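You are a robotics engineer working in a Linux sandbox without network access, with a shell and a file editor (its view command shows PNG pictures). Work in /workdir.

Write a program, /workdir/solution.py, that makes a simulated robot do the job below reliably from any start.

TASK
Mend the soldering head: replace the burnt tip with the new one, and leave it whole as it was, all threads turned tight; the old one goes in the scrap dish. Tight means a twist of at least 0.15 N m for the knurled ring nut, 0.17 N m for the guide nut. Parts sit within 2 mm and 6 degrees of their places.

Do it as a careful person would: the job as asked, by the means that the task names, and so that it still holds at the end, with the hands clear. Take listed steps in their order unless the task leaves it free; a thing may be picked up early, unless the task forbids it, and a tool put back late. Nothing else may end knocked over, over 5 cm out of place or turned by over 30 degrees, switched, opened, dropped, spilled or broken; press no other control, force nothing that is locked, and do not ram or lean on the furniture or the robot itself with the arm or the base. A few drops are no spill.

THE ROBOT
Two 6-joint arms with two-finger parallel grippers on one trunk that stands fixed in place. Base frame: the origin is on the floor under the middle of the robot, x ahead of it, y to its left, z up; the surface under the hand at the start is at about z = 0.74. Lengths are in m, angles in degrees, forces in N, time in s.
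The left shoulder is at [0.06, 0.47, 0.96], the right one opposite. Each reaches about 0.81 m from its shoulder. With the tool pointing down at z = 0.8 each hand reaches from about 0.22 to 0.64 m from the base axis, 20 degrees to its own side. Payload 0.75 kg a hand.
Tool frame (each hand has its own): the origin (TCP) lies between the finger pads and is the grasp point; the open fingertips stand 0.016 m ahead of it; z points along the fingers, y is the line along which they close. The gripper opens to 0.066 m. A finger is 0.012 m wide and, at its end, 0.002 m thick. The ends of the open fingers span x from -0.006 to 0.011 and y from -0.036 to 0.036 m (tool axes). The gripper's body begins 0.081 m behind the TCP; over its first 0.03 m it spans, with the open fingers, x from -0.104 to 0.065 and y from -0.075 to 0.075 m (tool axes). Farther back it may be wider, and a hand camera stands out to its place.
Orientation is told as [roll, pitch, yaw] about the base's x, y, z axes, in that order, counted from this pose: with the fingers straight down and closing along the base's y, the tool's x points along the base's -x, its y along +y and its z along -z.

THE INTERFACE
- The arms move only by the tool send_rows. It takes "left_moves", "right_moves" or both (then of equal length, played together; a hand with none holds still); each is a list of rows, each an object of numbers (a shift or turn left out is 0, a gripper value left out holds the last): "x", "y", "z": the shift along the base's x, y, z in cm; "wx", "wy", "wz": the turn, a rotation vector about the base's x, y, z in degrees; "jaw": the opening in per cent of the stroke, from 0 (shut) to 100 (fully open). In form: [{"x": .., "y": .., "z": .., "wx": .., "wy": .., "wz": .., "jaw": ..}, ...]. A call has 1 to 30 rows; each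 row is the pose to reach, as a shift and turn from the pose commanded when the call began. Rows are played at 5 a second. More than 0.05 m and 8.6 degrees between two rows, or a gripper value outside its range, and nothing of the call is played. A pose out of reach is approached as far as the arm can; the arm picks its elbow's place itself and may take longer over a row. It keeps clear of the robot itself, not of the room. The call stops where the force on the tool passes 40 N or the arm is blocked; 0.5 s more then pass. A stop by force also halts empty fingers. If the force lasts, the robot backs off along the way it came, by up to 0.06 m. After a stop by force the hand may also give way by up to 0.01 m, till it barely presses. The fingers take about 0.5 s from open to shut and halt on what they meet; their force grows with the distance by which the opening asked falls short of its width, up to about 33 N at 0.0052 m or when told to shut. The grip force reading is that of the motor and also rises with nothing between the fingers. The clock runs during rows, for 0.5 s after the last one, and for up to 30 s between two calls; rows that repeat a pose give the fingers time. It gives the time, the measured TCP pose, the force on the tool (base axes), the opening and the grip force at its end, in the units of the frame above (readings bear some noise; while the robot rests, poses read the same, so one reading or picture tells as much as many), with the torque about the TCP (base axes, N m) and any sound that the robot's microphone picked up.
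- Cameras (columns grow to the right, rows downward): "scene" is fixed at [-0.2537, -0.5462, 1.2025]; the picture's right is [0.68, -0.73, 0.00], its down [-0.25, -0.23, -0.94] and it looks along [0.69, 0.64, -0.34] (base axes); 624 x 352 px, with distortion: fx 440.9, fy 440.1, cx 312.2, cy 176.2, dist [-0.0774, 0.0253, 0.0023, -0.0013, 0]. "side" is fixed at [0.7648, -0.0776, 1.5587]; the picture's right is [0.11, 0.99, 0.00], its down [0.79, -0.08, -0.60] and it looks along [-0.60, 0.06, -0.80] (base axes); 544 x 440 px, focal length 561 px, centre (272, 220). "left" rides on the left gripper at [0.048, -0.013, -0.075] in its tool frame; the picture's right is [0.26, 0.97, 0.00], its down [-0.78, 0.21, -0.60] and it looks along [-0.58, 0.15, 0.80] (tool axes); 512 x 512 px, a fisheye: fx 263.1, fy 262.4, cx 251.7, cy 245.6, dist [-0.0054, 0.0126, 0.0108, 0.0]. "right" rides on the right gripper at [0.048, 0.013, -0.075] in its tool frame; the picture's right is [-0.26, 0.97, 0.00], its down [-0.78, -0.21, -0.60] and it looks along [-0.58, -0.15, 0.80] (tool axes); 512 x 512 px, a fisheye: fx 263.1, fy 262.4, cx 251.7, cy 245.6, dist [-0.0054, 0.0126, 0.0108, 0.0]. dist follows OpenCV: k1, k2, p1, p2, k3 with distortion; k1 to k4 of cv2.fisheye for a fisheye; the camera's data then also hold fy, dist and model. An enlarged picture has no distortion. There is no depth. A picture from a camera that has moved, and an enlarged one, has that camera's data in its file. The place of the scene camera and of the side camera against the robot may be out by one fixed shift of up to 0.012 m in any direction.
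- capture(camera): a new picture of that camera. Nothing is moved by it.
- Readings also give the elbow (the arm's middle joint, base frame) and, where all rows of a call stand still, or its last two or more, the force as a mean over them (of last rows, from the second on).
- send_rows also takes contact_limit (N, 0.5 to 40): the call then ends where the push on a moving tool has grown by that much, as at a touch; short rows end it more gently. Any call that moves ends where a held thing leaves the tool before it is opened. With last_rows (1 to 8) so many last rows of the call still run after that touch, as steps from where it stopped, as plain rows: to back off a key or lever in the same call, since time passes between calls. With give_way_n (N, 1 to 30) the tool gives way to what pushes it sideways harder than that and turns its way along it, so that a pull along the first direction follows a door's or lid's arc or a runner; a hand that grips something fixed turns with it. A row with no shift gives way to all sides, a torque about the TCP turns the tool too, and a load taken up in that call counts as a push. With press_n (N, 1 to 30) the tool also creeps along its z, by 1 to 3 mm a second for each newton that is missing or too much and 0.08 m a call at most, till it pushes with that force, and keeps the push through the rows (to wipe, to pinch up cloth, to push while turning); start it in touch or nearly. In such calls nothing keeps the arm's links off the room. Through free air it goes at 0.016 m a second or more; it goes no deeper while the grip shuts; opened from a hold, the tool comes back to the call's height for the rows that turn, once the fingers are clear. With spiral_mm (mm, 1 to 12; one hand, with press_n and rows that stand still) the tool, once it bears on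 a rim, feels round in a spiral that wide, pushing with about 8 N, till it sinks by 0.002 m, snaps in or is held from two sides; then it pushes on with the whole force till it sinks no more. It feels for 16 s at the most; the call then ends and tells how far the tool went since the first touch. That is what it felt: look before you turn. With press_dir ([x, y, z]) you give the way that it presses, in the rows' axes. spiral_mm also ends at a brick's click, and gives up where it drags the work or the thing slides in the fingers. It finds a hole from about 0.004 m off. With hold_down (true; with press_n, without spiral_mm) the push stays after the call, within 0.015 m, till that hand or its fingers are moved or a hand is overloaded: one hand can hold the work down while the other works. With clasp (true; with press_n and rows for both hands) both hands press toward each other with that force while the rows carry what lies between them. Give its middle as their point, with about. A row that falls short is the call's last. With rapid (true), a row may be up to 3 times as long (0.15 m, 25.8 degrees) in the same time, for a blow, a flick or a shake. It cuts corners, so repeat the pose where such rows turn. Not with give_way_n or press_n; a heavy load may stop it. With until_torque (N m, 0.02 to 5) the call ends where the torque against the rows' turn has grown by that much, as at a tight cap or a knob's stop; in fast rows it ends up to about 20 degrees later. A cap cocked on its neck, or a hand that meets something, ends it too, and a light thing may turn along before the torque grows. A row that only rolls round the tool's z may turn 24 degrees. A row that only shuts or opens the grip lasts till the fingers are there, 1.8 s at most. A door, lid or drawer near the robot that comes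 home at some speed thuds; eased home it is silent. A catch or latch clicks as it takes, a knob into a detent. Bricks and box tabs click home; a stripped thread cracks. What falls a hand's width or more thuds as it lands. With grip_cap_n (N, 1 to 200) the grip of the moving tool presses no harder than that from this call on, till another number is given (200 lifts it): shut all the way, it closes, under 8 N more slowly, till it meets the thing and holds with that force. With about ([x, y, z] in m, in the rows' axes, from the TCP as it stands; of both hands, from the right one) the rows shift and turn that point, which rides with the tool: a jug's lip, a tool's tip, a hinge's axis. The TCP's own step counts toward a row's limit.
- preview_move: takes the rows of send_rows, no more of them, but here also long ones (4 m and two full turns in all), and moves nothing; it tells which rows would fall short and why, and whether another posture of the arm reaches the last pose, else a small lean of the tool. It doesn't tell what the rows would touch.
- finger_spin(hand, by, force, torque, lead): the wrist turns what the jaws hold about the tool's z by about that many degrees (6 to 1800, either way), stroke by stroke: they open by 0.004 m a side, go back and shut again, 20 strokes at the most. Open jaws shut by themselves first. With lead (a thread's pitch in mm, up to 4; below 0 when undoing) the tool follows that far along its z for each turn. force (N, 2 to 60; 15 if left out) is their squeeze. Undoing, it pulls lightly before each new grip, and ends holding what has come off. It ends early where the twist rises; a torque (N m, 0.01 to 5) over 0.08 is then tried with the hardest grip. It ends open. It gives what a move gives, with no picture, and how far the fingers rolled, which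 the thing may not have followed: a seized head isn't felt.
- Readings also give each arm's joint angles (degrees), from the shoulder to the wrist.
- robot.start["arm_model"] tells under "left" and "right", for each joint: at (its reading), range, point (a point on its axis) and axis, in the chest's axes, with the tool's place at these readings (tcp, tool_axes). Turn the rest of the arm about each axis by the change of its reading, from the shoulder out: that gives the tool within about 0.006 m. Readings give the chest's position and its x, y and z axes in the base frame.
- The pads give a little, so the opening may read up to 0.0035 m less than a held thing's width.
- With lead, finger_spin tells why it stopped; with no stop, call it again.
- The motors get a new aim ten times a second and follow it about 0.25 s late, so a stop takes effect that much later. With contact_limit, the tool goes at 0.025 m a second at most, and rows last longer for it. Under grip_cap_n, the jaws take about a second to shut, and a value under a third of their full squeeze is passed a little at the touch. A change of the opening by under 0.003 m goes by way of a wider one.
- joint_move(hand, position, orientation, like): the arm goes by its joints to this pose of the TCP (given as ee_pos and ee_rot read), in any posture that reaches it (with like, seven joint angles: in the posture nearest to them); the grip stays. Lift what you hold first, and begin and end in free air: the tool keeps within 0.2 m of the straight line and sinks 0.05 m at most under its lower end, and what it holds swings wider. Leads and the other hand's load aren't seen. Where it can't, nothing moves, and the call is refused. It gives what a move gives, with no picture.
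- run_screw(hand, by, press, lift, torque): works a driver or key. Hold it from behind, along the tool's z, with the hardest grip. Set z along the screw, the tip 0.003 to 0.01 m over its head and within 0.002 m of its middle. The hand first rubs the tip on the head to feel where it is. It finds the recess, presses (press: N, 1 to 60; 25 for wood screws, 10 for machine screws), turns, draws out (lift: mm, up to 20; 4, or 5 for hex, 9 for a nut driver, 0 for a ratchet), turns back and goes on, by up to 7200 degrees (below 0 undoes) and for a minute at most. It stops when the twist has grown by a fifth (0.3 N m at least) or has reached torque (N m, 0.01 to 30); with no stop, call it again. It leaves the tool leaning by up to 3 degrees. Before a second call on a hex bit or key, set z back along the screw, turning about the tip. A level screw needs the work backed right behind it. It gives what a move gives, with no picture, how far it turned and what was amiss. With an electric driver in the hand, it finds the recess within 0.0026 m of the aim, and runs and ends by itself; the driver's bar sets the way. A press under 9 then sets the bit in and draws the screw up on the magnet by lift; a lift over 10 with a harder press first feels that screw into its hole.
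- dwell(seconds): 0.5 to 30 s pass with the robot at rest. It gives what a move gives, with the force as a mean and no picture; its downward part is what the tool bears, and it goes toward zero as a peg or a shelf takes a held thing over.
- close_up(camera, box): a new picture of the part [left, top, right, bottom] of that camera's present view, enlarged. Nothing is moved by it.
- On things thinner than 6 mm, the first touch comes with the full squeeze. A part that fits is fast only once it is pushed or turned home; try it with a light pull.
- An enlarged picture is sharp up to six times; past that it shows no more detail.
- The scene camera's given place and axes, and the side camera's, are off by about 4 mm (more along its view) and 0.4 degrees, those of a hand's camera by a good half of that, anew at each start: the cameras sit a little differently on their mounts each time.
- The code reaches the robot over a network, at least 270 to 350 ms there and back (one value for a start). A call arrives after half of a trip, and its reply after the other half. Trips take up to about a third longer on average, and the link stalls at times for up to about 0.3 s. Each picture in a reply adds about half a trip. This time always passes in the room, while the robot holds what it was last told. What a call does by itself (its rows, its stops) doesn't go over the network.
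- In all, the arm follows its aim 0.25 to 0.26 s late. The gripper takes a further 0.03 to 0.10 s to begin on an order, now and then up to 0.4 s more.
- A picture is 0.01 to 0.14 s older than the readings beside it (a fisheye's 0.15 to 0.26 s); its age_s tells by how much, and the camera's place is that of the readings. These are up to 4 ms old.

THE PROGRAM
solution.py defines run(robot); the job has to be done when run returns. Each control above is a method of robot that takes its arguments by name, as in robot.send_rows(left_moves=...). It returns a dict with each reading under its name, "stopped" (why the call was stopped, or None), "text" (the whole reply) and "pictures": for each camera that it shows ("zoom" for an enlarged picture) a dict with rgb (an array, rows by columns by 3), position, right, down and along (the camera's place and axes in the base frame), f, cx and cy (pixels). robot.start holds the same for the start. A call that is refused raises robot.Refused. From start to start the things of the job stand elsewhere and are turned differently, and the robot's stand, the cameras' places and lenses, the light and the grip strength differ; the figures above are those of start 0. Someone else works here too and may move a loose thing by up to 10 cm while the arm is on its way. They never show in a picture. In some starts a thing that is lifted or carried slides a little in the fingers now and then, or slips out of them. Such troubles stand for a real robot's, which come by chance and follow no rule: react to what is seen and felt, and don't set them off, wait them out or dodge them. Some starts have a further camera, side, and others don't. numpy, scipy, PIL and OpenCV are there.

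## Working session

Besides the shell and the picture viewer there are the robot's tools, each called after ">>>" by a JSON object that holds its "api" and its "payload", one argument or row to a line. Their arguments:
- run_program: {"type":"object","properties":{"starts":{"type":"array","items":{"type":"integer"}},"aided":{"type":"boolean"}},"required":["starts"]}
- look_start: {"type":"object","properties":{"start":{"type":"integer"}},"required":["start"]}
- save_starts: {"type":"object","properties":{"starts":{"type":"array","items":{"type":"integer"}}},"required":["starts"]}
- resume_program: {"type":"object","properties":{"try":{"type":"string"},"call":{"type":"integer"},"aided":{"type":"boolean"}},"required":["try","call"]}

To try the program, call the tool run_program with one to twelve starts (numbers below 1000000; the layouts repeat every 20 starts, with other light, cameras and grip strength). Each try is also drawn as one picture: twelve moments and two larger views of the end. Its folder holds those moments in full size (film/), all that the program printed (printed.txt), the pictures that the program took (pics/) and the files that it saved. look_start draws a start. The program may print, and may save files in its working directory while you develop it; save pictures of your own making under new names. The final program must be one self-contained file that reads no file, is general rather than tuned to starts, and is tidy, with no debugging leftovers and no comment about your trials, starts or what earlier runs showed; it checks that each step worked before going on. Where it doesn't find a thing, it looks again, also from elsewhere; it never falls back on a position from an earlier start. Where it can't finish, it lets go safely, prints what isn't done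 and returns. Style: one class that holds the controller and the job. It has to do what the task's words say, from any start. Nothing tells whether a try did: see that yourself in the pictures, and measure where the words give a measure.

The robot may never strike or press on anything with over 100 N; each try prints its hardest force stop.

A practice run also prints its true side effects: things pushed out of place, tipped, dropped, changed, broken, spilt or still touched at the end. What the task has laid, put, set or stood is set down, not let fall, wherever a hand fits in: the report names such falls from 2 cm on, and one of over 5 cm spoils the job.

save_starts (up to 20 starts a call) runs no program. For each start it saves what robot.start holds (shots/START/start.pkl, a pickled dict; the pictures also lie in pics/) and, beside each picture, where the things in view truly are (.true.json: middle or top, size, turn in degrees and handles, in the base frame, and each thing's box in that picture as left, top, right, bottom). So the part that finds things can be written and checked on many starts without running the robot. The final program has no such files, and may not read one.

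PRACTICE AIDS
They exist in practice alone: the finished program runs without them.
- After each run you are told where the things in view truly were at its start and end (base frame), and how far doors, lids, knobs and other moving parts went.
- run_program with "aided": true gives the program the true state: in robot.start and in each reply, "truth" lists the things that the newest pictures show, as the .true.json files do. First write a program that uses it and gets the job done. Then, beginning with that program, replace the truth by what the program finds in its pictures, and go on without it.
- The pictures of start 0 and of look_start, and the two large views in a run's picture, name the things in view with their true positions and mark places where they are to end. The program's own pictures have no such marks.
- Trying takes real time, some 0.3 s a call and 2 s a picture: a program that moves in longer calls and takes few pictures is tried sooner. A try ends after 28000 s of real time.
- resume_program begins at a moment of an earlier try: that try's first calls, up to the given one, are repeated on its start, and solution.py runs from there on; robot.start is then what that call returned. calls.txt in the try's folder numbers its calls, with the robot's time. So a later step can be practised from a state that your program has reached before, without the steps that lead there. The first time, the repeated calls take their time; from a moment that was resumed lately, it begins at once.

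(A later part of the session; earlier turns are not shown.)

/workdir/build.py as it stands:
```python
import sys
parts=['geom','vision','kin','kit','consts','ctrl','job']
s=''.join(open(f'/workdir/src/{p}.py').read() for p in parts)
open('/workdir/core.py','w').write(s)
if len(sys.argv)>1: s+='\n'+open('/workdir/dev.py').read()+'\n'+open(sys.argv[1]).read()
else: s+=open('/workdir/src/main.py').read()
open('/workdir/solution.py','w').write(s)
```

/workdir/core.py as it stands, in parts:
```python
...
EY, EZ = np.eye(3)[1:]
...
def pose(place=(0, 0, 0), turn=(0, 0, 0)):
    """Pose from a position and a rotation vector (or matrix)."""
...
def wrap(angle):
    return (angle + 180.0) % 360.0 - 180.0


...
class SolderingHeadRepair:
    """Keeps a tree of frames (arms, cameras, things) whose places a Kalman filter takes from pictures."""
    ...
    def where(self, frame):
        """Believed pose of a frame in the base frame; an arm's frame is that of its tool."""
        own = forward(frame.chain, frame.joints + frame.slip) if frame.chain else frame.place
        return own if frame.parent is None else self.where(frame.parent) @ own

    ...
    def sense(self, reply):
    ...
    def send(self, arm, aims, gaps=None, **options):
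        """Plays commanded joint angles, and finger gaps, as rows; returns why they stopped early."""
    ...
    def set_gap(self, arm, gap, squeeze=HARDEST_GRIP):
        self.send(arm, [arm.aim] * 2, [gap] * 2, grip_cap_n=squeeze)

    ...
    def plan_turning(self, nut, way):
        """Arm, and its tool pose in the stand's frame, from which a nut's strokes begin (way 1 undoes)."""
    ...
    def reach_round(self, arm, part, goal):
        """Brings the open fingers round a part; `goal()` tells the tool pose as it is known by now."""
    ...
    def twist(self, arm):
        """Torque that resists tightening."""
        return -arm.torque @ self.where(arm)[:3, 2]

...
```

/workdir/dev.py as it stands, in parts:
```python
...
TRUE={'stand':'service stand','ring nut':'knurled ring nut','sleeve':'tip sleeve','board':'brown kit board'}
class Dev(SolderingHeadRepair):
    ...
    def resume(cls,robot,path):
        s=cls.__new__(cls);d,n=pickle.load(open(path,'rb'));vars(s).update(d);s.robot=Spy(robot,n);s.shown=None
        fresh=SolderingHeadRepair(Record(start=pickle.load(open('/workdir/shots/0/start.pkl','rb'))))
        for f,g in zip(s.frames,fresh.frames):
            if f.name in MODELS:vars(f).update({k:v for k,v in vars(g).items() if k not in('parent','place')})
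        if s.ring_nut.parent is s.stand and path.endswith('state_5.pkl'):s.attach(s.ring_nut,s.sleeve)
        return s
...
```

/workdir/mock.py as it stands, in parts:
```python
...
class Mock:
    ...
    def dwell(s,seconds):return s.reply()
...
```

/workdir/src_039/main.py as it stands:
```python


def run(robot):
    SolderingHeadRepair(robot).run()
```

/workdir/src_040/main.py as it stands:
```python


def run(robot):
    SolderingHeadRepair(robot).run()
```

>>> {"api": "run_program", "payload": {
  "starts": [1009,1010,1011,1012,1013,1014,1015,1016,1017,1018,1019,1020],
  "aided": false
}}

```text
start 1009: the program ran to its end; ended at 946 s after 470 calls; force stops 0; side effects: none; picture: runs/041_start1009/film.png
truly, at the start (base frame, m): new tip middle [0.45, -0.09, 0.778], turned -90.0 degrees; tip sleeve middle [0.4, 0.09, 0.852], turned -90.0 degrees; wire guide middle [0.4, 0.048, 0.878], turned -90.0 degrees; knurled ring nut middle [0.4, 0.09, 0.833], turned -90.0 degrees; guide nut middle [0.4, 0.02, 0.865], turned -90.0 degrees; burnt tip middle [0.4, 0.09, 0.862], turned -90.0 degrees; scrap dish top [0.365, -0.137, 0.752], turned 38.0 degrees; scrap dish middle [0.365, -0.137, 0.758], turned 38.0 degrees; service stand middle [0.4, 0.09, 0.809], turned -90.0 degrees; brown kit board middle [0.4, 0.07, 0.751], turned -90.0 degrees; soldering head leaflet middle [0.625, 0.127, 0.873], turned -91.0 degrees
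truly, at the end (base frame, m): new tip middle [0.394, 0.088, 0.862], turned -70.0 degrees; tip sleeve middle [0.394, 0.088, 0.852], turned -87.0 degrees; wire guide middle [0.397, 0.046, 0.878], turned -86.0 degrees; knurled ring nut middle [0.394, 0.088, 0.833], turned 136.0 degrees; guide nut middle [0.399, 0.018, 0.865], turned 21.0 degrees; burnt tip middle [0.37, -0.136, 0.757], turned -62.0 degrees; scrap dish top [0.365, -0.137, 0.752], turned 38.0 degrees; scrap dish middle [0.365, -0.137, 0.758], turned 38.0 degrees; soldering head leaflet middle [0.625, 0.127, 0.873], turned -91.0 degrees; service stand middle [0.394, 0.088, 0.809], turned -86.0 degrees; brown kit board middle [0.4, 0.07, 0.751], turned -90.0 degrees
The head is whole again with its new tip.

start 1010: the program ran to its end; ended at 968 s after 476 calls; force stops 0; side effects: none; picture: runs/041_start1010/film.png
truly, at the start (base frame, m): new tip middle [0.4, -0.09, 0.778], turned -90.0 degrees; tip sleeve middle [0.35, 0.09, 0.852], turned -90.0 degrees; wire guide middle [0.35, 0.048, 0.878], turned -90.0 degrees; knurled ring nut middle [0.35, 0.09, 0.833], turned -90.0 degrees; guide nut middle [0.35, 0.02, 0.865], turned -90.0 degrees; burnt tip middle [0.35, 0.09, 0.862], turned -90.0 degrees; scrap dish top [0.332, -0.062, 0.752], turned -96.0 degrees; scrap dish middle [0.332, -0.062, 0.758], turned -96.0 degrees; service stand middle [0.35, 0.09, 0.809], turned -90.0 degrees; brown kit board middle [0.35, 0.07, 0.751], turned -90.0 degrees; soldering head leaflet middle [0.604, 0.17, 0.873], turned -89.0 degrees
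truly, at the end (base frame, m): new tip middle [0.344, 0.09, 0.862], turned -72.0 degrees; tip sleeve middle [0.344, 0.09, 0.852], turned -90.0 degrees; wire guide middle [0.346, 0.047, 0.878], turned -87.0 degrees; knurled ring nut middle [0.344, 0.09, 0.833], turned 72.0 degrees; guide nut middle [0.347, 0.02, 0.865], turned 60.0 degrees; burnt tip middle [0.336, -0.064, 0.757], turned -153.0 degrees; scrap dish top [0.332, -0.062, 0.752], turned -96.0 degrees; soldering head leaflet middle [0.604, 0.17, 0.873], turned -89.0 degrees; service stand middle [0.344, 0.09, 0.809], turned -87.0 degrees
The head is whole again with its new tip.

start 1011: the program ran to its end; ended at 1005 s after 489 calls; force stops 0; side effects: none; picture: runs/041_start1011/film.png
truly, at the start (base frame, m): new tip middle [0.5, -0.09, 0.778], turned -90.0 degrees; tip sleeve middle [0.45, 0.09, 0.852], turned -90.0 degrees; wire guide middle [0.45, 0.048, 0.878], turned -90.0 degrees; knurled ring nut middle [0.45, 0.09, 0.833], turned -90.0 degrees; guide nut middle [0.45, 0.02, 0.865], turned -90.0 degrees; burnt tip middle [0.45, 0.09, 0.862], turned -90.0 degrees; scrap dish top [0.405, -0.095, 0.752], turned -90.0 degrees; scrap dish middle [0.405, -0.095, 0.758], turned -90.0 degrees; service stand middle [0.45, 0.09, 0.809], turned -90.0 degrees; brown kit board middle [0.45, 0.07, 0.751], turned -90.0 degrees; soldering head leaflet middle [0.704, 0.074, 0.873], turned -83.0 degrees
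truly, at the end (base frame, m): new tip middle [0.436, 0.077, 0.862], turned -78.0 degrees; tip sleeve middle [0.436, 0.077, 0.852], turned -88.0 degrees; wire guide middle [0.433, 0.035, 0.878], turned -92.0 degrees; knurled ring nut middle [0.435, 0.077, 0.833], turned 112.0 degrees; guide nut middle [0.431, 0.007, 0.865], turned -67.0 degrees; burnt tip middle [0.413, -0.097, 0.757], turned -123.0 degrees; scrap dish top [0.405, -0.095, 0.752], turned -90.0 degrees; scrap dish middle [0.405, -0.095, 0.758], turned -90.0 degrees; service stand middle [0.435, 0.077, 0.809], turned -93.0 degrees
The head is whole again with its new tip.

start 1012: the program ran to its end; ended at 962 s after 478 calls; force stops 0; side effects: none; picture: runs/041_start1012/film.png
truly, at the start (base frame, m): new tip middle [0.45, -0.09, 0.778], turned -90.0 degrees; tip sleeve middle [0.4, 0.09, 0.852], turned -90.0 degrees; wire guide middle [0.4, 0.048, 0.878], turned -90.0 degrees; knurled ring nut middle [0.4, 0.09, 0.833], turned -90.0 degrees; guide nut middle [0.4, 0.02, 0.865], turned -90.0 degrees; burnt tip middle [0.4, 0.09, 0.862], turned -90.0 degrees; scrap dish top [0.355, -0.095, 0.752], turned -90.0 degrees; service stand middle [0.4, 0.09, 0.809], turned -90.0 degrees; scrap dish middle [0.355, -0.095, 0.758], turned -90.0 degrees; brown kit board middle [0.4, 0.07, 0.751], turned -90.0 degrees
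truly, at the end (base frame, m): new tip middle [0.395, 0.088, 0.862], turned -76.0 degrees; tip sleeve middle [0.395, 0.088, 0.852], turned -83.0 degrees; wire guide middle [0.394, 0.045, 0.878], turned -91.0 degrees; knurled ring nut middle [0.395, 0.088, 0.833], turned 115.0 degrees; guide nut middle [0.394, 0.018, 0.865], turned -1.0 degrees; burnt tip middle [0.35, -0.094, 0.757], turned 57.0 degrees; scrap dish top [0.355, -0.095, 0.752], turned -90.0 degrees; service stand middle [0.395, 0.088, 0.809], turned -91.0 degrees; scrap dish middle [0.355, -0.095, 0.758], turned -90.0 degrees
The head is whole again with its new tip.

start 1013: the program ran to its end; ended at 945 s after 470 calls; force stops 0; side effects: none; picture: runs/041_start1013/film.png
truly, at the start (base frame, m): new tip middle [0.45, -0.09, 0.778], turned -90.0 degrees; tip sleeve middle [0.4, 0.09, 0.852], turned -90.0 degrees; wire guide middle [0.4, 0.048, 0.878], turned -90.0 degrees; knurled ring nut middle [0.4, 0.09, 0.833], turned -90.0 degrees; guide nut middle [0.4, 0.02, 0.865], turned -90.0 degrees; burnt tip middle [0.4, 0.09, 0.862], turned -90.0 degrees; scrap dish top [0.365, -0.113, 0.752], turned -164.0 degrees; scrap dish middle [0.365, -0.113, 0.758], turned -164.0 degrees; service stand middle [0.4, 0.09, 0.809], turned -90.0 degrees; brown kit board middle [0.4, 0.07, 0.751], turned -90.0 degrees; soldering head leaflet middle [0.689, 0.072, 0.873], turned -89.0 degrees
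truly, at the end (base frame, m): new tip middle [0.394, 0.088, 0.862], turned -76.0 degrees; tip sleeve middle [0.394, 0.089, 0.852], turned -82.0 degrees; wire guide middle [0.394, 0.046, 0.878], turned -91.0 degrees; knurled ring nut middle [0.395, 0.089, 0.833], turned 36.0 degrees; guide nut middle [0.394, 0.019, 0.865], turned 47.0 degrees; burnt tip middle [0.375, -0.112, 0.757], turned -85.0 degrees; scrap dish top [0.365, -0.113, 0.752], turned -164.0 degrees; scrap dish middle [0.365, -0.113, 0.758], turned -164.0 degrees; service stand middle [0.395, 0.089, 0.809], turned -91.0 degrees
The head is whole again with its new tip.

start 1014: the program ran to its end; ended at 861 s after 419 calls; force stops 0; side effects: none; picture: runs/041_start1014/film.png
truly, at the start (base frame, m): new tip middle [0.45, 0.01, 0.778], turned -90.0 degrees; tip sleeve middle [0.4, 0.19, 0.852], turned -90.0 degrees; wire guide middle [0.4, 0.148, 0.878], turned -90.0 degrees; knurled ring nut middle [0.4, 0.19, 0.833], turned -90.0 degrees; guide nut middle [0.4, 0.12, 0.865], turned -90.0 degrees; burnt tip middle [0.4, 0.19, 0.862], turned -90.0 degrees; scrap dish top [0.355, 0.005, 0.752], turned -90.0 degrees; scrap dish middle [0.355, 0.005, 0.758], turned -90.0 degrees; service stand middle [0.4, 0.19, 0.809], turned -90.0 degrees; soldering head leaflet middle [0.654, 0.209, 0.873], turned -97.0 degrees; brown kit board middle [0.4, 0.17, 0.751], turned -90.0 degrees
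truly, at the end (base frame, m): new tip middle [0.398, 0.189, 0.862], turned -91.0 degrees; tip sleeve middle [0.398, 0.189, 0.852], turned -91.0 degrees; wire guide middle [0.397, 0.147, 0.878], turned -90.0 degrees; knurled ring nut middle [0.398, 0.189, 0.833], turned 121.0 degrees; guide nut middle [0.397, 0.119, 0.865], turned 3.0 degrees; burnt tip middle [0.352, 0.008, 0.757], turned -146.0 degrees; scrap dish top [0.355, 0.005, 0.752], turned -90.0 degrees; service stand middle [0.398, 0.189, 0.809], turned -91.0 degrees; soldering head leaflet middle [0.654, 0.209, 0.873], turned -97.0 degrees; brown kit board middle [0.4, 0.17, 0.751], turned -90.0 degrees
The head is whole again with its new tip.

start 1015: the program ran to its end; ended at 898 s after 425 calls; force stops 0; side effects: none; picture: runs/041_start1015/film.png
truly, at the start (base frame, m): new tip middle [0.45, 0.01, 0.778], turned -90.0 degrees; tip sleeve middle [0.4, 0.19, 0.852], turned -90.0 degrees; wire guide middle [0.4, 0.148, 0.878], turned -90.0 degrees; knurled ring nut middle [0.4, 0.19, 0.833], turned -90.0 degrees; guide nut middle [0.4, 0.12, 0.865], turned -90.0 degrees; burnt tip middle [0.4, 0.19, 0.862], turned -90.0 degrees; scrap dish top [0.367, 0.006, 0.752], turned 28.0 degrees; service stand middle [0.4, 0.19, 0.809], turned -90.0 degrees; brown kit board middle [0.4, 0.17, 0.751], turned -90.0 degrees; scrap dish middle [0.367, 0.006, 0.758], turned 28.0 degrees; soldering head leaflet middle [0.689, 0.165, 0.873], turned -94.0 degrees
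truly, at the end (base frame, m): new tip middle [0.398, 0.188, 0.862], turned -90.0 degrees; tip sleeve middle [0.397, 0.188, 0.852], turned -86.0 degrees; wire guide middle [0.397, 0.146, 0.878], turned -90.0 degrees; knurled ring nut middle [0.398, 0.188, 0.833], turned 127.0 degrees; guide nut middle [0.398, 0.118, 0.865], turned 33.0 degrees; burnt tip middle [0.368, 0.01, 0.757], turned -126.0 degrees; scrap dish top [0.367, 0.006, 0.752], turned 28.0 degrees; service stand middle [0.398, 0.188, 0.809], turned -90.0 degrees; brown kit board middle [0.4, 0.17, 0.751], turned -90.0 degrees; soldering head leaflet middle [0.689, 0.165, 0.873], turned -94.0 degrees
The head is whole again with its new tip.

start 1016: the program ran to its end; ended at 937 s after 459 calls; force stops 0; side effects: none; picture: runs/041_start1016/film.png
truly, at the start (base frame, m): new tip middle [0.4, -0.09, 0.778], turned -90.0 degrees; tip sleeve middle [0.35, 0.09, 0.852], turned -90.0 degrees; wire guide middle [0.35, 0.048, 0.878], turned -90.0 degrees; knurled ring nut middle [0.35, 0.09, 0.833], turned -90.0 degrees; guide nut middle [0.35, 0.02, 0.865], turned -90.0 degrees; burnt tip middle [0.35, 0.09, 0.862], turned -90.0 degrees; scrap dish top [0.305, -0.095, 0.752], turned -90.0 degrees; service stand middle [0.35, 0.09, 0.809], turned -90.0 degrees; scrap dish middle [0.305, -0.095, 0.758], turned -90.0 degrees; brown kit board middle [0.35, 0.07, 0.751], turned -90.0 degrees; soldering head leaflet middle [0.604, -0.021, 0.873], turned -98.0 degrees
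truly, at the end (base frame, m): new tip middle [0.341, 0.09, 0.862], turned -78.0 degrees; tip sleeve middle [0.342, 0.09, 0.852], turned -106.0 degrees; wire guide middle [0.339, 0.047, 0.878], turned -94.0 degrees; knurled ring nut middle [0.342, 0.09, 0.833], turned 13.0 degrees; guide nut middle [0.337, 0.02, 0.865], turned 52.0 degrees; burnt tip middle [0.31, -0.098, 0.757], turned -131.0 degrees; scrap dish top [0.305, -0.095, 0.752], turned -90.0 degrees; service stand middle [0.342, 0.09, 0.809], turned -94.0 degrees; scrap dish middle [0.305, -0.095, 0.758], turned -90.0 degrees
The head is whole again with its new tip.

start 1017: the program ran to its end; ended at 978 s after 496 calls; force stops 0; side effects: none; picture: runs/041_start1017/film.png
truly, at the start (base frame, m): new tip middle [0.45, -0.09, 0.778], turned -90.0 degrees; tip sleeve middle [0.4, 0.09, 0.852], turned -90.0 degrees; wire guide middle [0.4, 0.048, 0.878], turned -90.0 degrees; knurled ring nut middle [0.4, 0.09, 0.833], turned -90.0 degrees; guide nut middle [0.4, 0.02, 0.865], turned -90.0 degrees; burnt tip middle [0.4, 0.09, 0.862], turned -90.0 degrees; scrap dish top [0.402, -0.17, 0.752], turned 36.0 degrees; scrap dish middle [0.402, -0.17, 0.758], turned 36.0 degrees; service stand middle [0.4, 0.09, 0.809], turned -90.0 degrees; brown kit board middle [0.4, 0.07, 0.751], turned -90.0 degrees; soldering head leaflet middle [0.67, 0.073, 0.873], turned -86.0 degrees
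truly, at the end (base frame, m): new tip middle [0.397, 0.087, 0.862], turned -76.0 degrees; tip sleeve middle [0.397, 0.087, 0.852], turned -85.0 degrees; wire guide middle [0.395, 0.045, 0.878], turned -91.0 degrees; knurled ring nut middle [0.397, 0.087, 0.833], turned 131.0 degrees; guide nut middle [0.395, 0.017, 0.865], turned 27.0 degrees; burnt tip middle [0.413, -0.171, 0.757], turned -94.0 degrees; scrap dish top [0.403, -0.171, 0.752], turned 36.0 degrees; scrap dish middle [0.403, -0.171, 0.758], turned 36.0 degrees; service stand middle [0.397, 0.087, 0.809], turned -91.0 degrees
The head is whole again with its new tip.

start 1018: the program ran to its end; ended at 926 s after 452 calls; force stops 0; side effects: none; picture: runs/041_start1018/film.png
truly, at the start (base frame, m): new tip middle [0.4, -0.04, 0.778], turned -90.0 degrees; tip sleeve middle [0.35, 0.14, 0.852], turned -90.0 degrees; wire guide middle [0.35, 0.098, 0.878], turned -90.0 degrees; knurled ring nut middle [0.35, 0.14, 0.833], turned -90.0 degrees; guide nut middle [0.35, 0.07, 0.865], turned -90.0 degrees; burnt tip middle [0.35, 0.14, 0.862], turned -90.0 degrees; scrap dish top [0.368, -0.134, 0.752], turned 68.0 degrees; service stand middle [0.35, 0.14, 0.809], turned -90.0 degrees; scrap dish middle [0.368, -0.134, 0.758], turned 68.0 degrees; brown kit board middle [0.35, 0.12, 0.751], turned -90.0 degrees; soldering head leaflet middle [0.646, 0.044, 0.873], turned -107.0 degrees
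truly, at the end (base frame, m): new tip middle [0.346, 0.14, 0.862], turned -76.0 degrees; tip sleeve middle [0.346, 0.139, 0.852], turned -85.0 degrees; wire guide middle [0.345, 0.097, 0.878], turned -91.0 degrees; knurled ring nut middle [0.346, 0.14, 0.833], turned 79.0 degrees; guide nut middle [0.345, 0.07, 0.865], turned 15.0 degrees; burnt tip middle [0.369, -0.128, 0.757], turned -159.0 degrees; scrap dish top [0.368, -0.134, 0.752], turned 68.0 degrees; service stand middle [0.346, 0.14, 0.809], turned -91.0 degrees; scrap dish middle [0.368, -0.134, 0.758], turned 68.0 degrees; brown kit board middle [0.35, 0.12, 0.751], turned -90.0 degrees
take off the guide nut: the guide nut left the fingers
The head is whole again with its new tip.

start 1019: the program ran to its end; ended at 956 s after 484 calls; force stops 0; side effects: none; picture: runs/041_start1019/film.png
truly, at the start (base frame, m): new tip middle [0.45, 0.01, 0.778], turned -90.0 degrees; tip sleeve middle [0.4, 0.19, 0.852], turned -90.0 degrees; wire guide middle [0.4, 0.148, 0.878], turned -90.0 degrees; knurled ring nut middle [0.4, 0.19, 0.833], turned -90.0 degrees; guide nut middle [0.4, 0.12, 0.865], turned -90.0 degrees; burnt tip middle [0.4, 0.19, 0.862], turned -90.0 degrees; scrap dish top [0.355, 0.005, 0.752], turned -90.0 degrees; scrap dish middle [0.355, 0.005, 0.758], turned -90.0 degrees; service stand middle [0.4, 0.19, 0.809], turned -90.0 degrees; brown kit board middle [0.4, 0.17, 0.751], turned -90.0 degrees; soldering head leaflet middle [0.706, 0.136, 0.873], turned -105.0 degrees
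truly, at the end (base frame, m): new tip middle [0.392, 0.186, 0.862], turned -95.0 degrees; tip sleeve middle [0.392, 0.186, 0.852], turned -95.0 degrees; wire guide middle [0.388, 0.144, 0.878], turned -95.0 degrees; knurled ring nut middle [0.392, 0.186, 0.833], turned 118.0 degrees; guide nut middle [0.386, 0.117, 0.865], turned -18.0 degrees; burnt tip middle [0.35, 0.009, 0.757], turned -142.0 degrees; scrap dish top [0.355, 0.005, 0.752], turned -90.0 degrees; service stand middle [0.392, 0.186, 0.809], turned -95.0 degrees; brown kit board middle [0.4, 0.17, 0.751], turned -90.0 degrees
fit the guide nut: the guide nut is not where it was
The head is whole again with its new tip.

start 1020: the program ran to its end; ended at 994 s after 520 calls; force stops 0; side effects: none; picture: runs/041_start1020/film.png
truly, at the start (base frame, m): new tip middle [0.4, -0.14, 0.778], turned -90.0 degrees; tip sleeve middle [0.35, 0.04, 0.852], turned -90.0 degrees; wire guide middle [0.35, -0.002, 0.878], turned -90.0 degrees; knurled ring nut middle [0.35, 0.04, 0.833], turned -90.0 degrees; guide nut middle [0.35, -0.03, 0.865], turned -90.0 degrees; burnt tip middle [0.35, 0.04, 0.862], turned -90.0 degrees; scrap dish top [0.375, -0.234, 0.752], turned 52.0 degrees; service stand middle [0.35, 0.04, 0.809], turned -90.0 degrees; brown kit board middle [0.35, 0.02, 0.751], turned -90.0 degrees; soldering head leaflet middle [0.589, 0.003, 0.873], turned -92.0 degrees; scrap dish middle [0.375, -0.234, 0.758], turned 52.0 degrees
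truly, at the end (base frame, m): new tip middle [0.352, 0.032, 0.862], turned -75.0 degrees; tip sleeve middle [0.353, 0.032, 0.852], turned -90.0 degrees; wire guide middle [0.351, -0.011, 0.878], turned -91.0 degrees; knurled ring nut middle [0.352, 0.031, 0.833], turned 126.0 degrees; guide nut middle [0.351, -0.039, 0.865], turned 4.0 degrees; burnt tip middle [0.379, -0.227, 0.757], turned -18.0 degrees; scrap dish top [0.375, -0.234, 0.752], turned 52.0 degrees; scrap dish middle [0.375, -0.234, 0.758], turned 52.0 degrees
scrap the burnt tip: the burnt tip is not seen where it was set down
fit the guide nut: the guide nut does not go on
The head is whole again with its new tip.
```

```bash
cd /workdir; cp solution.py final_041.py; cp -r src src_041; cmp solution.py runs/041_start1020/solution.py && echo same; ls runs/041_start1018; head -5 runs/041_start1018/calls.txt | cut -c1-300; tail -12 runs/041_start1018/calls.txt | cut -c1-300; grep -n -i "left the tool\|thud\|crack" runs/041_*/calls.txt | cut -c1-250 | head
```

```text
same
calls.txt
film
film.png
pics
printed.txt
solution.py
1 0.2 s close_up
2 1.7 s close_up
3 4.0 s joint_move
4 5.7 s joint_move
5 6.7 s joint_move
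441 909.6 s send_rows
442 910.9 s send_rows
443 912.1 s send_rows
444 913.4 s send_rows
445 914.6 s send_rows
446 915.9 s send_rows
447 917.2 s send_rows
448 918.5 s send_rows
449 919.7 s send_rows
450 921.4 s send_rows
451 923.6 s send_rows
452 925.5 s joint_move
```

View /workdir/runs/041_start1018/film.png

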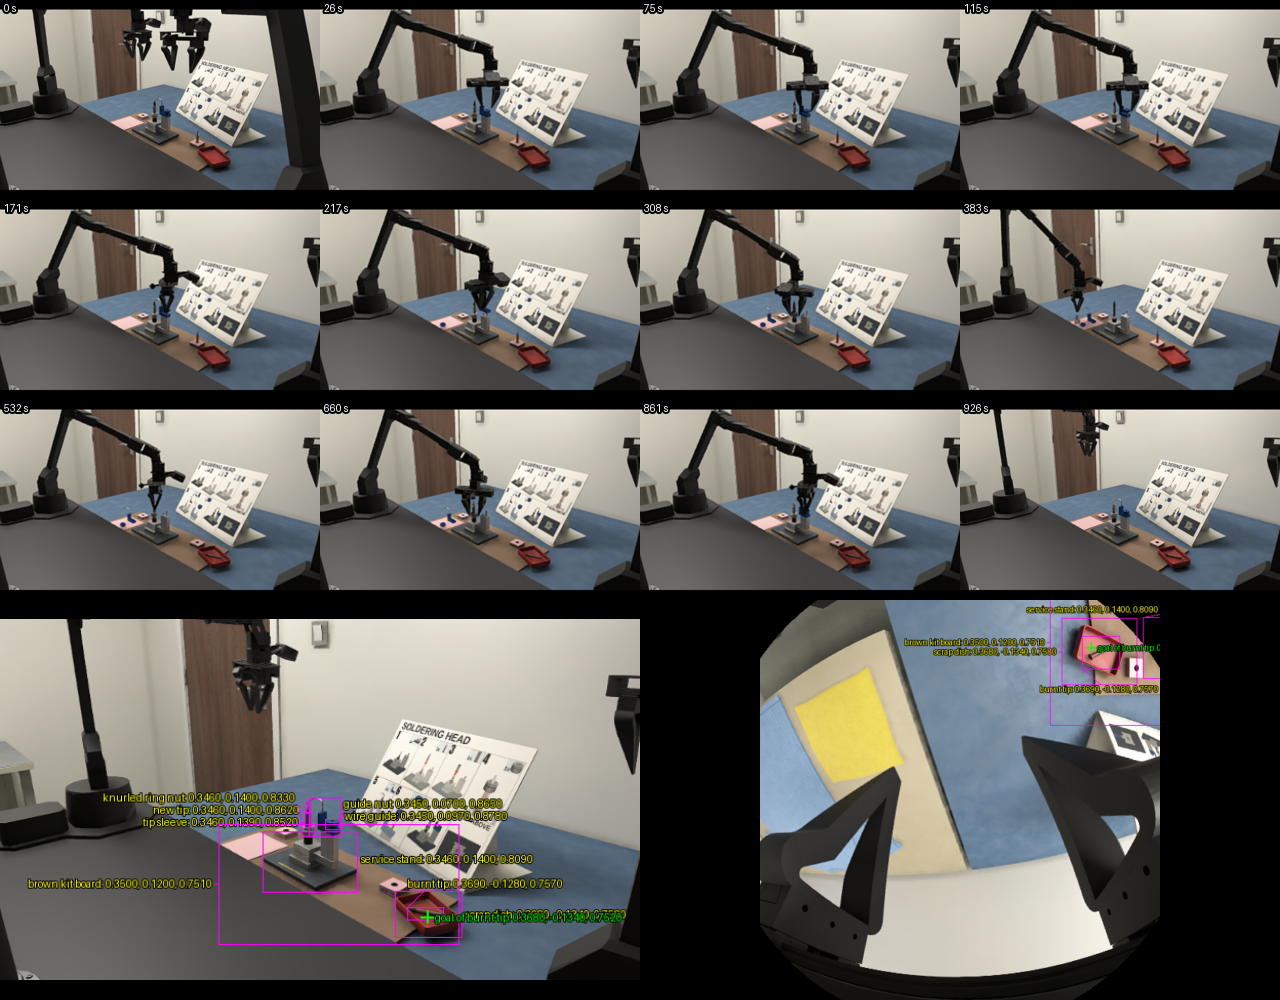

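```bash
cd /workdir; cat exp14.py; cat full.py; grep MARK runs/040_start181/log.txt runs/040_start183/log.txt runs/040_start182/log.txt | grep " 1[02] "; tail -1 runs/040_start18[123]/calls.txt
cat > gauge_t.py <<'E'
def gauge(s,nut):
    arm,stance=s.plan_turning(nut,1)
    stance=stance@pose(turn=-nut.stroke/2*EZ)
    s.reach_round(arm,nut,lambda:s.where(s.stand)@stance)
    name=TRUE.get(nut.name,nut.name)
    def read():
        r=s.sense(s.robot.capture(camera=arm.name) and s.robot.dwell(seconds=0.6))
        T=s.robot.truth
        return SolderingHeadRepair.twist(s,arm),T[name]['yaw']-T['service stand']['yaw'],T['service stand']['yaw']
    for way,label in((-1,'tighten'),(1,'undo')):
        start=arm.aim;s.set_gap(arm,0);out=[];y0=read()[1]
        for k in range(14):
            s.send(arm,[arm.aim+way*1.5*arm.undoing]*2)
            t,y,st=read();out.append('%.2f/%+.0f'%(t,wrap(y-y0)))
            if abs(wrap(y-y0))>5 or abs(t)>0.33:break
        print(nut.name,label,'twist/turn of nut on the stand:',' '.join(out))
        s.send(arm,[arm.aim,start,start],[nut.opening]*3)
E
cat gauge_t.py > exp16.py; cat >> exp16.py <<'E'
def run(robot):
    s=Dev.resume(robot,'/workdir/runs/040_start181/state_10.pkl');s.pictures=False
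    gauge(s,s.ring_nut)
E
python build.py exp16.py
```

```text
def run(robot):
    s=Dev.resume(robot,'/workdir/runs/036_start111/state_2.pkl');s.first=2;s.stop_at=3;s.run()
def run(robot):
    s=Dev(robot);s.run();s.flush()
runs/040_start181/log.txt:MARK 10 463 t 892.5 wall 08:06:19
runs/040_start181/log.txt:MARK 12 533 t 1007.7 wall 08:08:29
runs/040_start183/log.txt:MARK 10 337 t 673.9 wall 08:00:31
runs/040_start183/log.txt:MARK 12 405 t 783.3 wall 08:02:49
runs/040_start182/log.txt:MARK 10 353 t 740.0 wall 08:03:35
runs/040_start182/log.txt:MARK 12 417 t 847.7 wall 08:05:55tail: option used in invalid context -- 1
```

>>> {"api": "resume_program", "payload": {
  "try": "040_start181",
  "call": 463,
  "aided": true
}}

```text
start 181: the program ran to its end; ended at 971 s after 63 calls; force stops 0; side effects: none; picture: runs/042_start181/film.png
truly, at the start (base frame, m): new tip middle [0.45, -0.14, 0.778], turned -90.0 degrees; tip sleeve middle [0.4, 0.04, 0.852], turned -90.0 degrees; wire guide middle [0.4, -0.002, 0.878], turned -90.0 degrees; knurled ring nut middle [0.4, 0.04, 0.833], turned -90.0 degrees; guide nut middle [0.4, -0.03, 0.865], turned -90.0 degrees; burnt tip middle [0.4, 0.04, 0.862], turned -90.0 degrees; scrap dish top [0.435, -0.218, 0.752], turned 25.0 degrees; service stand middle [0.4, 0.04, 0.809], turned -90.0 degrees; scrap dish middle [0.435, -0.218, 0.758], turned 25.0 degrees; brown kit board middle [0.4, 0.02, 0.751], turned -90.0 degrees
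truly, at the end (base frame, m): new tip middle [0.4, 0.04, 0.862], turned -75.0 degrees; tip sleeve middle [0.4, 0.04, 0.852], turned -117.0 degrees; wire guide middle [0.401, 0.216, 0.781], turned -90.0 degrees; knurled ring nut middle [0.4, 0.04, 0.833], turned 102.0 degrees; guide nut middle [0.342, 0.184, 0.758], turned 15.0 degrees; burnt tip middle [0.431, -0.223, 0.757], turned 129.0 degrees; scrap dish top [0.435, -0.218, 0.752], turned 25.0 degrees; service stand middle [0.4, 0.04, 0.809], turned -90.0 degrees; brown kit board middle [0.4, 0.02, 0.751], turned -90.0 degrees; scrap dish middle [0.435, -0.218, 0.758], turned 25.0 degrees; soldering head leaflet middle [0.687, -0.016, 0.873], turned -81.0 degrees
ring nut tighten twist/turn of nut on the stand: 0.20/+0 0.35/+0
ring nut undo twist/turn of nut on the stand: -0.18/+0 -0.21/+0 -0.16/+0 -0.12/+0 -0.10/+0 -0.05/+0 -0.14/+0 -0.17/+0 -0.27/+0 -0.07/+3 -0.04/+4 -0.01/+6
```

```bash
cd /workdir; cat > exp17.py <<'E'
def gauge(s,nut,tag):
    arm,stance=s.plan_turning(nut,1)
    stance=stance@pose(turn=-min(nut.stroke/2,30)*EZ*0)
    s.reach_round(arm,nut,lambda:s.where(s.stand)@stance)
    name=TRUE.get(nut.name,nut.name)
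    def read():
        s.robot.capture(camera=arm.name);T=s.robot.truth
        return -SolderingHeadRepair.twist(s,arm),T[name]['yaw']-T['service stand']['yaw']
    yb=read()[1];start=arm.aim;s.set_gap(arm,0);out=[];y0=read()[1];peak=0;free=[]
    for k in range(40):
        s.send(arm,[arm.aim+1.0*arm.undoing]*2)
        t,y=read();d=wrap(y-y0);out.append('%.2f/%+.0f'%(t,d));peak=max(peak,t)
        if abs(d)>6:free.append(t)
        if len(free)>2:break
    print('GAUGE',tag,nut.name,'peak %.2f free %.2f at grip %+.0f:'%(peak,np.mean(free or [9]),wrap(y0-yb)),' '.join(out))
    s.send(arm,[arm.aim,start,start],[nut.opening]*3)
class G(Dev):
    pictures=False
    def attempt(s,name,step):
        if name=='unscrew the guide nut':gauge(s,s.guide_nut,'as found')
        if name=='unscrew the ring nut':gauge(s,s.ring_nut,'as found')
        ok=super().attempt(name,step)
        if ok and name=='tighten the ring nut':gauge(s,s.ring_nut,'mended');ok=super().attempt(name,step)
        if ok and name=='tighten the guide nut':gauge(s,s.guide_nut,'mended')
        return ok
def run(robot):
    G(robot).run()
E
python build.py exp17.py
```

```text
(no output)
```

>>> {"api": "run_program", "payload": {
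  "starts": [200,201,202,203,206,211],
  "aided": true
}}

```text
start 200: the program ran to its end; ended at 1133 s after 630 calls; force stops 0; side effects: none; picture: runs/043_start200/film.png
truly, at the start (base frame, m): new tip middle [0.4, -0.14, 0.778], turned -90.0 degrees; tip sleeve middle [0.35, 0.04, 0.852], turned -90.0 degrees; wire guide middle [0.35, -0.002, 0.878], turned -90.0 degrees; knurled ring nut middle [0.35, 0.04, 0.833], turned -90.0 degrees; guide nut middle [0.35, -0.03, 0.865], turned -90.0 degrees; burnt tip middle [0.35, 0.04, 0.862], turned -90.0 degrees; scrap dish top [0.375, -0.234, 0.752], turned 52.0 degrees; service stand middle [0.35, 0.04, 0.809], turned -90.0 degrees; brown kit board middle [0.35, 0.02, 0.751], turned -90.0 degrees; soldering head leaflet middle [0.589, 0.003, 0.873], turned -92.0 degrees; scrap dish middle [0.375, -0.234, 0.758], turned 52.0 degrees
truly, at the end (base frame, m): new tip middle [0.357, 0.033, 0.862], turned -76.0 degrees; tip sleeve middle [0.357, 0.033, 0.852], turned -82.0 degrees; wire guide middle [0.358, -0.01, 0.878], turned -88.0 degrees; knurled ring nut middle [0.357, 0.032, 0.833], turned 134.0 degrees; guide nut middle [0.359, -0.038, 0.865], turned 36.0 degrees; burnt tip middle [0.38, -0.23, 0.757], turned -18.0 degrees; scrap dish top [0.375, -0.234, 0.752], turned 52.0 degrees; scrap dish middle [0.375, -0.234, 0.758], turned 52.0 degrees
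GAUGE as found guide nut peak 0.15 free 0.06 at grip +0: 0.01/+0 0.13/+1 0.05/+2 0.15/+3 0.06/+5 0.12/+5 0.08/+6 0.05/+7 0.08/+8 0.06/+9
GAUGE as found ring nut peak 0.35 free 0.29 at grip +0: 0.15/+0 0.27/+0 0.32/+1 0.31/+2 0.31/+3 0.31/+4 0.33/+5 0.35/+6 0.28/+7 0.28/+8 0.31/+9
scrap the burnt tip: the burnt tip is not seen where it was set down
GAUGE mended ring nut peak 0.31 free 0.28 at grip +0: 0.17/+0 0.30/+0 0.31/+1 0.30/+2 0.27/+3 0.30/+4 0.28/+5 0.30/+6 0.31/+7 0.27/+8 0.27/+9
GAUGE mended guide nut peak 0.27 free 0.19 at grip +0: 0.02/+0 0.04/+0 0.03/+0 0.12/+0 0.16/+0 0.22/+0 0.20/+1 0.19/+1 0.25/+2 0.20/+2 0.26/+3 0.27/+4 0.20/+4 0.21/+6 0.23/+7 0.17/+7 0.17/+8
The head is whole again with its new tip.

start 201: the program ran to its end; ended at 1418 s after 814 calls; force stops 0; side effects: none; picture: runs/043_start201/film.png
truly, at the start (base frame, m): new tip middle [0.45, -0.14, 0.778], turned -90.0 degrees; tip sleeve middle [0.4, 0.04, 0.852], turned -90.0 degrees; wire guide middle [0.4, -0.002, 0.878], turned -90.0 degrees; knurled ring nut middle [0.4, 0.04, 0.833], turned -90.0 degrees; guide nut middle [0.4, -0.03, 0.865], turned -90.0 degrees; burnt tip middle [0.4, 0.04, 0.862], turned -90.0 degrees; scrap dish top [0.435, -0.218, 0.752], turned 25.0 degrees; service stand middle [0.4, 0.04, 0.809], turned -90.0 degrees; brown kit board middle [0.4, 0.02, 0.751], turned -90.0 degrees; scrap dish middle [0.435, -0.218, 0.758], turned 25.0 degrees; soldering head leaflet middle [0.687, -0.016, 0.873], turned -81.0 degrees
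truly, at the end (base frame, m): new tip middle [0.401, 0.039, 0.862], turned -78.0 degrees; tip sleeve middle [0.401, 0.039, 0.852], turned -102.0 degrees; wire guide middle [0.399, -0.003, 0.878], turned -91.0 degrees; knurled ring nut middle [0.401, 0.039, 0.833], turned 113.0 degrees; guide nut middle [0.398, -0.031, 0.865], turned 178.0 degrees; burnt tip middle [0.435, -0.216, 0.757], turned 75.0 degrees; scrap dish top [0.436, -0.218, 0.752], turned 25.0 degrees; scrap dish middle [0.436, -0.218, 0.758], turned 25.0 degrees
GAUGE as found guide nut peak 0.12 free 0.07 at grip +0: 0.11/+0 0.12/+2 0.07/+2 0.10/+4 0.08/+4 0.07/+5 0.10/+7 0.04/+8 0.08/+9
take off the guide nut: the guide nut left the fingers
GAUGE as found ring nut peak 0.33 free 0.29 at grip +0: 0.07/+0 0.22/+0 0.33/+0 0.33/+2 0.29/+3 0.32/+3 0.32/+4 0.30/+5 0.30/+7 0.28/+8 0.29/+9
scrap the burnt tip: the burnt tip is not seen where it was set down
fit the sleeve and the ring nut: the sleeve left the fingers
GAUGE mended ring nut peak 0.33 free 0.28 at grip +0: -0.01/+0 0.04/+0 0.03/+0 0.05/+0 0.10/+0 0.10/+0 0.16/+0 0.23/+0 0.25/+0 0.22/+0 0.25/+0 0.29/+0 0.29/+1 0.31/+1 0.33/+2 0.30/+2 0.30/+3 0.29/+4 0.32/+5 0.29/+6 0.30/+7 0.28/+8 0.25/+9
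fit the guide nut: the guide nut is not where it was
fit the guide nut: the guide nut is not where it was
GAUGE mended guide nut peak 0.25 free 0.20 at grip +0: 0.06/+0 0.12/+0 0.10/+0 0.09/+0 0.11/+0 0.14/+1 0.17/+1 0.13/+1 0.17/+2 0.19/+2 0.19/+3 0.20/+3 0.21/+4 0.23/+4 0.22/+5 0.25/+6 0.17/+7 0.20/+8 0.22/+9
The head is whole again with its new tip.

start 202: the program ran to its end; ended at 1200 s after 639 calls; force stops 0; side effects: none; picture: runs/043_start202/film.png
truly, at the start (base frame, m): new tip middle [0.4, -0.09, 0.778], turned -90.0 degrees; tip sleeve middle [0.35, 0.09, 0.852], turned -90.0 degrees; wire guide middle [0.35, 0.048, 0.878], turned -90.0 degrees; knurled ring nut middle [0.35, 0.09, 0.833], turned -90.0 degrees; guide nut middle [0.35, 0.02, 0.865], turned -90.0 degrees; burnt tip middle [0.35, 0.09, 0.862], turned -90.0 degrees; scrap dish top [0.33, -0.123, 0.752], turned 86.0 degrees; scrap dish middle [0.33, -0.123, 0.758], turned 86.0 degrees; service stand middle [0.35, 0.09, 0.809], turned -90.0 degrees; brown kit board middle [0.35, 0.07, 0.751], turned -90.0 degrees; soldering head leaflet middle [0.613, -0.011, 0.873], turned -93.0 degrees
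truly, at the end (base frame, m): new tip middle [0.347, 0.087, 0.862], turned -77.0 degrees; tip sleeve middle [0.347, 0.087, 0.852], turned -83.0 degrees; wire guide middle [0.347, 0.045, 0.878], turned -91.0 degrees; knurled ring nut middle [0.347, 0.088, 0.833], turned 131.0 degrees; guide nut middle [0.346, 0.018, 0.865], turned 30.0 degrees; burnt tip middle [0.327, -0.12, 0.757], turned -138.0 degrees; scrap dish top [0.33, -0.124, 0.752], turned 87.0 degrees; scrap dish middle [0.33, -0.124, 0.758], turned 87.0 degrees; service stand middle [0.347, 0.088, 0.809], turned -91.0 degrees
GAUGE as found guide nut peak 0.11 free 0.08 at grip +0: 0.11/+0 0.11/+1 0.10/+2 0.11/+3 0.10/+4 0.07/+5 0.05/+6 0.11/+7 0.07/+8 0.07/+9
GAUGE as found ring nut peak 0.38 free 0.26 at grip +0: 0.19/+0 0.25/+0 0.35/+1 0.32/+2 0.24/+3 0.37/+4 0.35/+5 0.27/+6 0.38/+6 0.27/+8 0.26/+9 0.24/+10
fit the new tip: the new tip does not go on
GAUGE mended ring nut peak 0.33 free 0.30 at grip +0: 0.19/+0 0.27/+0 0.30/+0 0.32/+2 0.32/+3 0.32/+4 0.26/+5 0.31/+6 0.33/+7 0.30/+8 0.26/+9
GAUGE mended guide nut peak 0.27 free 0.21 at grip +0: 0.10/+0 0.13/+0 0.15/+0 0.22/+1 0.18/+1 0.21/+2 0.21/+2 0.27/+3 0.25/+4 0.21/+5 0.25/+6 0.23/+7 0.19/+8 0.20/+8
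The head is whole again with its new tip.

start 203: the program ran to its end; ended at 1078 s after 603 calls; force stops 0; side effects: none; picture: runs/043_start203/film.png
truly, at the start (base frame, m): new tip middle [0.4, 0.06, 0.778], turned -90.0 degrees; tip sleeve middle [0.35, 0.24, 0.852], turned -90.0 degrees; wire guide middle [0.35, 0.198, 0.878], turned -90.0 degrees; knurled ring nut middle [0.35, 0.24, 0.833], turned -90.0 degrees; guide nut middle [0.35, 0.17, 0.865], turned -90.0 degrees; burnt tip middle [0.35, 0.24, 0.862], turned -90.0 degrees; scrap dish top [0.409, -0.041, 0.752], turned 127.0 degrees; scrap dish middle [0.409, -0.041, 0.758], turned 127.0 degrees; service stand middle [0.35, 0.24, 0.809], turned -90.0 degrees; brown kit board middle [0.35, 0.22, 0.751], turned -90.0 degrees; soldering head leaflet middle [0.636, 0.157, 0.873], turned -99.0 degrees
truly, at the end (base frame, m): new tip middle [0.346, 0.238, 0.862], turned -87.0 degrees; tip sleeve middle [0.346, 0.238, 0.852], turned -85.0 degrees; wire guide middle [0.346, 0.196, 0.878], turned -89.0 degrees; knurled ring nut middle [0.347, 0.239, 0.833], turned 74.0 degrees; guide nut middle [0.347, 0.169, 0.865], turned -6.0 degrees; burnt tip middle [0.387, -0.05, 0.756], turned 27.0 degrees; scrap dish top [0.409, -0.043, 0.752], turned 127.0 degrees; service stand middle [0.347, 0.239, 0.809], turned -90.0 degrees; brown kit board middle [0.35, 0.22, 0.751], turned -90.0 degrees; soldering head leaflet middle [0.636, 0.157, 0.873], turned -99.0 degrees
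GAUGE as found guide nut peak 0.12 free 0.08 at grip +0: 0.11/+0 0.11/+1 0.12/+2 0.12/+3 0.09/+4 0.05/+5 0.08/+6 0.07/+7 0.10/+9 0.08/+9
GAUGE as found ring nut peak 0.38 free 0.31 at grip +0: 0.16/+0 0.23/+0 0.34/+1 0.27/+2 0.35/+2 0.33/+4 0.34/+4 0.27/+6 0.38/+6 0.32/+7 0.32/+8 0.28/+9
scrap the burnt tip: the burnt tip is not seen where it was set down
GAUGE mended ring nut peak 0.35 free 0.29 at grip +0: 0.07/+0 0.12/+0 0.15/+0 -0.01/+0 0.02/+0 0.05/+0 0.14/+0 0.16/+0 0.15/+0 0.23/+0 0.29/+0 0.27/+0 0.28/+1 0.33/+1 0.34/+2 0.04/+5 0.14/+6 0.22/+6 0.35/+6 0.35/+7 0.25/+8 0.27/+9
GAUGE mended guide nut peak 0.26 free 0.19 at grip +0: 0.09/+0 0.17/+0 0.19/+1 0.21/+1 0.20/+2 0.26/+3 0.23/+3 0.22/+5 0.17/+6 0.21/+7 0.18/+8 0.17/+9
The head is whole again with its new tip.

start 206: the program ran to its end; ended at 1089 s after 608 calls; force stops 0; side effects: none; picture: runs/043_start206/film.png
truly, at the start (base frame, m): new tip middle [0.45, 0.01, 0.778], turned -90.0 degrees; tip sleeve middle [0.4, 0.19, 0.852], turned -90.0 degrees; wire guide middle [0.4, 0.148, 0.878], turned -90.0 degrees; knurled ring nut middle [0.4, 0.19, 0.833], turned -90.0 degrees; guide nut middle [0.4, 0.12, 0.865], turned -90.0 degrees; burnt tip middle [0.4, 0.19, 0.862], turned -90.0 degrees; scrap dish top [0.355, 0.005, 0.752], turned -90.0 degrees; scrap dish middle [0.355, 0.005, 0.758], turned -90.0 degrees; service stand middle [0.4, 0.19, 0.809], turned -90.0 degrees; brown kit board middle [0.4, 0.17, 0.751], turned -90.0 degrees; soldering head leaflet middle [0.667, 0.091, 0.873], turned -85.0 degrees
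truly, at the end (base frame, m): new tip middle [0.396, 0.188, 0.862], turned -91.0 degrees; tip sleeve middle [0.396, 0.188, 0.852], turned -91.0 degrees; wire guide middle [0.394, 0.145, 0.878], turned -92.0 degrees; knurled ring nut middle [0.395, 0.188, 0.833], turned 116.0 degrees; guide nut middle [0.393, 0.118, 0.865], turned -9.0 degrees; burnt tip middle [0.355, 0.006, 0.757], turned 46.0 degrees; scrap dish top [0.355, 0.005, 0.752], turned -90.0 degrees; service stand middle [0.395, 0.188, 0.809], turned -92.0 degrees; brown kit board middle [0.4, 0.17, 0.751], turned -90.0 degrees
GAUGE as found guide nut peak 0.15 free 0.06 at grip +0: 0.08/+0 0.07/+1 0.11/+2 0.03/+3 0.05/+4 0.15/+5 0.13/+6 0.09/+7 0.05/+8 0.03/+9
GAUGE as found ring nut peak 0.35 free 0.29 at grip +0: 0.16/+0 0.32/+0 0.30/+1 0.35/+2 0.34/+3 0.34/+3 0.29/+5 0.32/+6 0.30/+6 0.28/+8 0.30/+9 0.29/+10
GAUGE mended ring nut peak 0.30 free 0.04 at grip +0: 0.11/+0 0.16/+0 0.30/+1 0.09/+4 0.07/+4 0.04/+5 0.08/+6 0.05/+7 0.08/+9 -0.01/+10
GAUGE mended guide nut peak 0.26 free 0.21 at grip +0: 0.11/+0 0.19/+1 0.21/+1 0.22/+2 0.26/+3 0.26/+4 0.23/+5 0.22/+5 0.20/+6 0.22/+7 0.20/+8 0.20/+9
The head is whole again with its new tip.

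start 211: the program ran to its end; ended at 1003 s after 543 calls; force stops 0; side effects: none; picture: runs/043_start211/film.png
truly, at the start (base frame, m): new tip middle [0.5, -0.09, 0.778], turned -90.0 degrees; tip sleeve middle [0.45, 0.09, 0.852], turned -90.0 degrees; wire guide middle [0.45, 0.048, 0.878], turned -90.0 degrees; knurled ring nut middle [0.45, 0.09, 0.833], turned -90.0 degrees; guide nut middle [0.45, 0.02, 0.865], turned -90.0 degrees; burnt tip middle [0.45, 0.09, 0.862], turned -90.0 degrees; scrap dish top [0.405, -0.095, 0.752], turned -90.0 degrees; service stand middle [0.45, 0.09, 0.809], turned -90.0 degrees; brown kit board middle [0.45, 0.07, 0.751], turned -90.0 degrees; scrap dish middle [0.405, -0.095, 0.758], turned -90.0 degrees; soldering head leaflet middle [0.704, 0.074, 0.873], turned -83.0 degrees
truly, at the end (base frame, m): new tip middle [0.448, 0.089, 0.862], turned -76.0 degrees; tip sleeve middle [0.448, 0.089, 0.852], turned -106.0 degrees; wire guide middle [0.447, 0.046, 0.878], turned -91.0 degrees; knurled ring nut middle [0.448, 0.089, 0.833], turned 109.0 degrees; guide nut middle [0.478, 0.203, 0.758], turned -174.0 degrees; burnt tip middle [0.399, -0.088, 0.757], turned 53.0 degrees; scrap dish top [0.405, -0.095, 0.752], turned -90.0 degrees; service stand middle [0.448, 0.089, 0.809], turned -91.0 degrees; scrap dish middle [0.405, -0.095, 0.758], turned -90.0 degrees; brown kit board middle [0.45, 0.07, 0.751], turned -90.0 degrees
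GAUGE as found guide nut peak 0.13 free 0.05 at grip +0: 0.08/+1 0.13/+1 0.11/+3 0.10/+4 0.07/+5 0.04/+6 0.07/+7 0.03/+8 0.04/+9
GAUGE as found ring nut peak 0.34 free 0.28 at grip +0: 0.17/+0 0.23/+0 0.32/+1 0.32/+2 0.30/+3 0.29/+4 0.32/+5 0.34/+5 0.26/+7 0.30/+7 0.29/+8
GAUGE mended ring nut peak 0.21 free 0.05 at grip +0: 0.07/+0 0.15/+0 0.20/+0 0.19/+0 0.20/+0 0.16/+0 0.14/+0 0.07/+0 0.07/+0 0.05/+0 0.13/+0 0.21/+0 0.19/+0 0.21/+0 0.02/+2 0.04/+3 0.06/+4 -0.00/+5 0.06/+6 0.03/+7 0.04/+8 0.07/+9
fit the guide nut: the guide nut is not where it was
fit the guide nut: the left arm has no posture for [397. 232. 942.]
fit the guide nut: the left arm has no posture for [397. 232. 942.]
fit the guide nut: the left arm has no posture for [397. 232. 942.]
fit the guide nut: the left arm has no posture for [397. 232. 942.]
fit the guide nut: the left arm has no posture for [397. 232. 942.]
fit the guide nut: the left arm has no posture for [397. 232. 942.]
fit the guide nut: the left arm has no posture for [397. 232. 942.]
fit the guide nut: the left arm has no posture for [397. 232. 942.]
set down the guide nut: the left arm has no posture for [397. 232. 942.]
set down the guide nut: the left arm has no posture for [397. 232. 942.]
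set down the guide nut: the left arm has no posture for [397. 232. 942.]
set down the guide nut: the left arm has no posture for [397. 232. 942.]
set down the guide nut: the left arm has no posture for [397. 232. 942.]
set down the guide nut: the left arm has no posture for [397. 232. 942.]
set down the guide nut: the left arm has no posture for [397. 232. 942.]
set down the guide nut: the left arm has no posture for [397. 232. 942.]
set down the guide nut: the left arm has no posture for [397. 232. 942.]
Not done: fit the guide nut; tighten the guide nut
```

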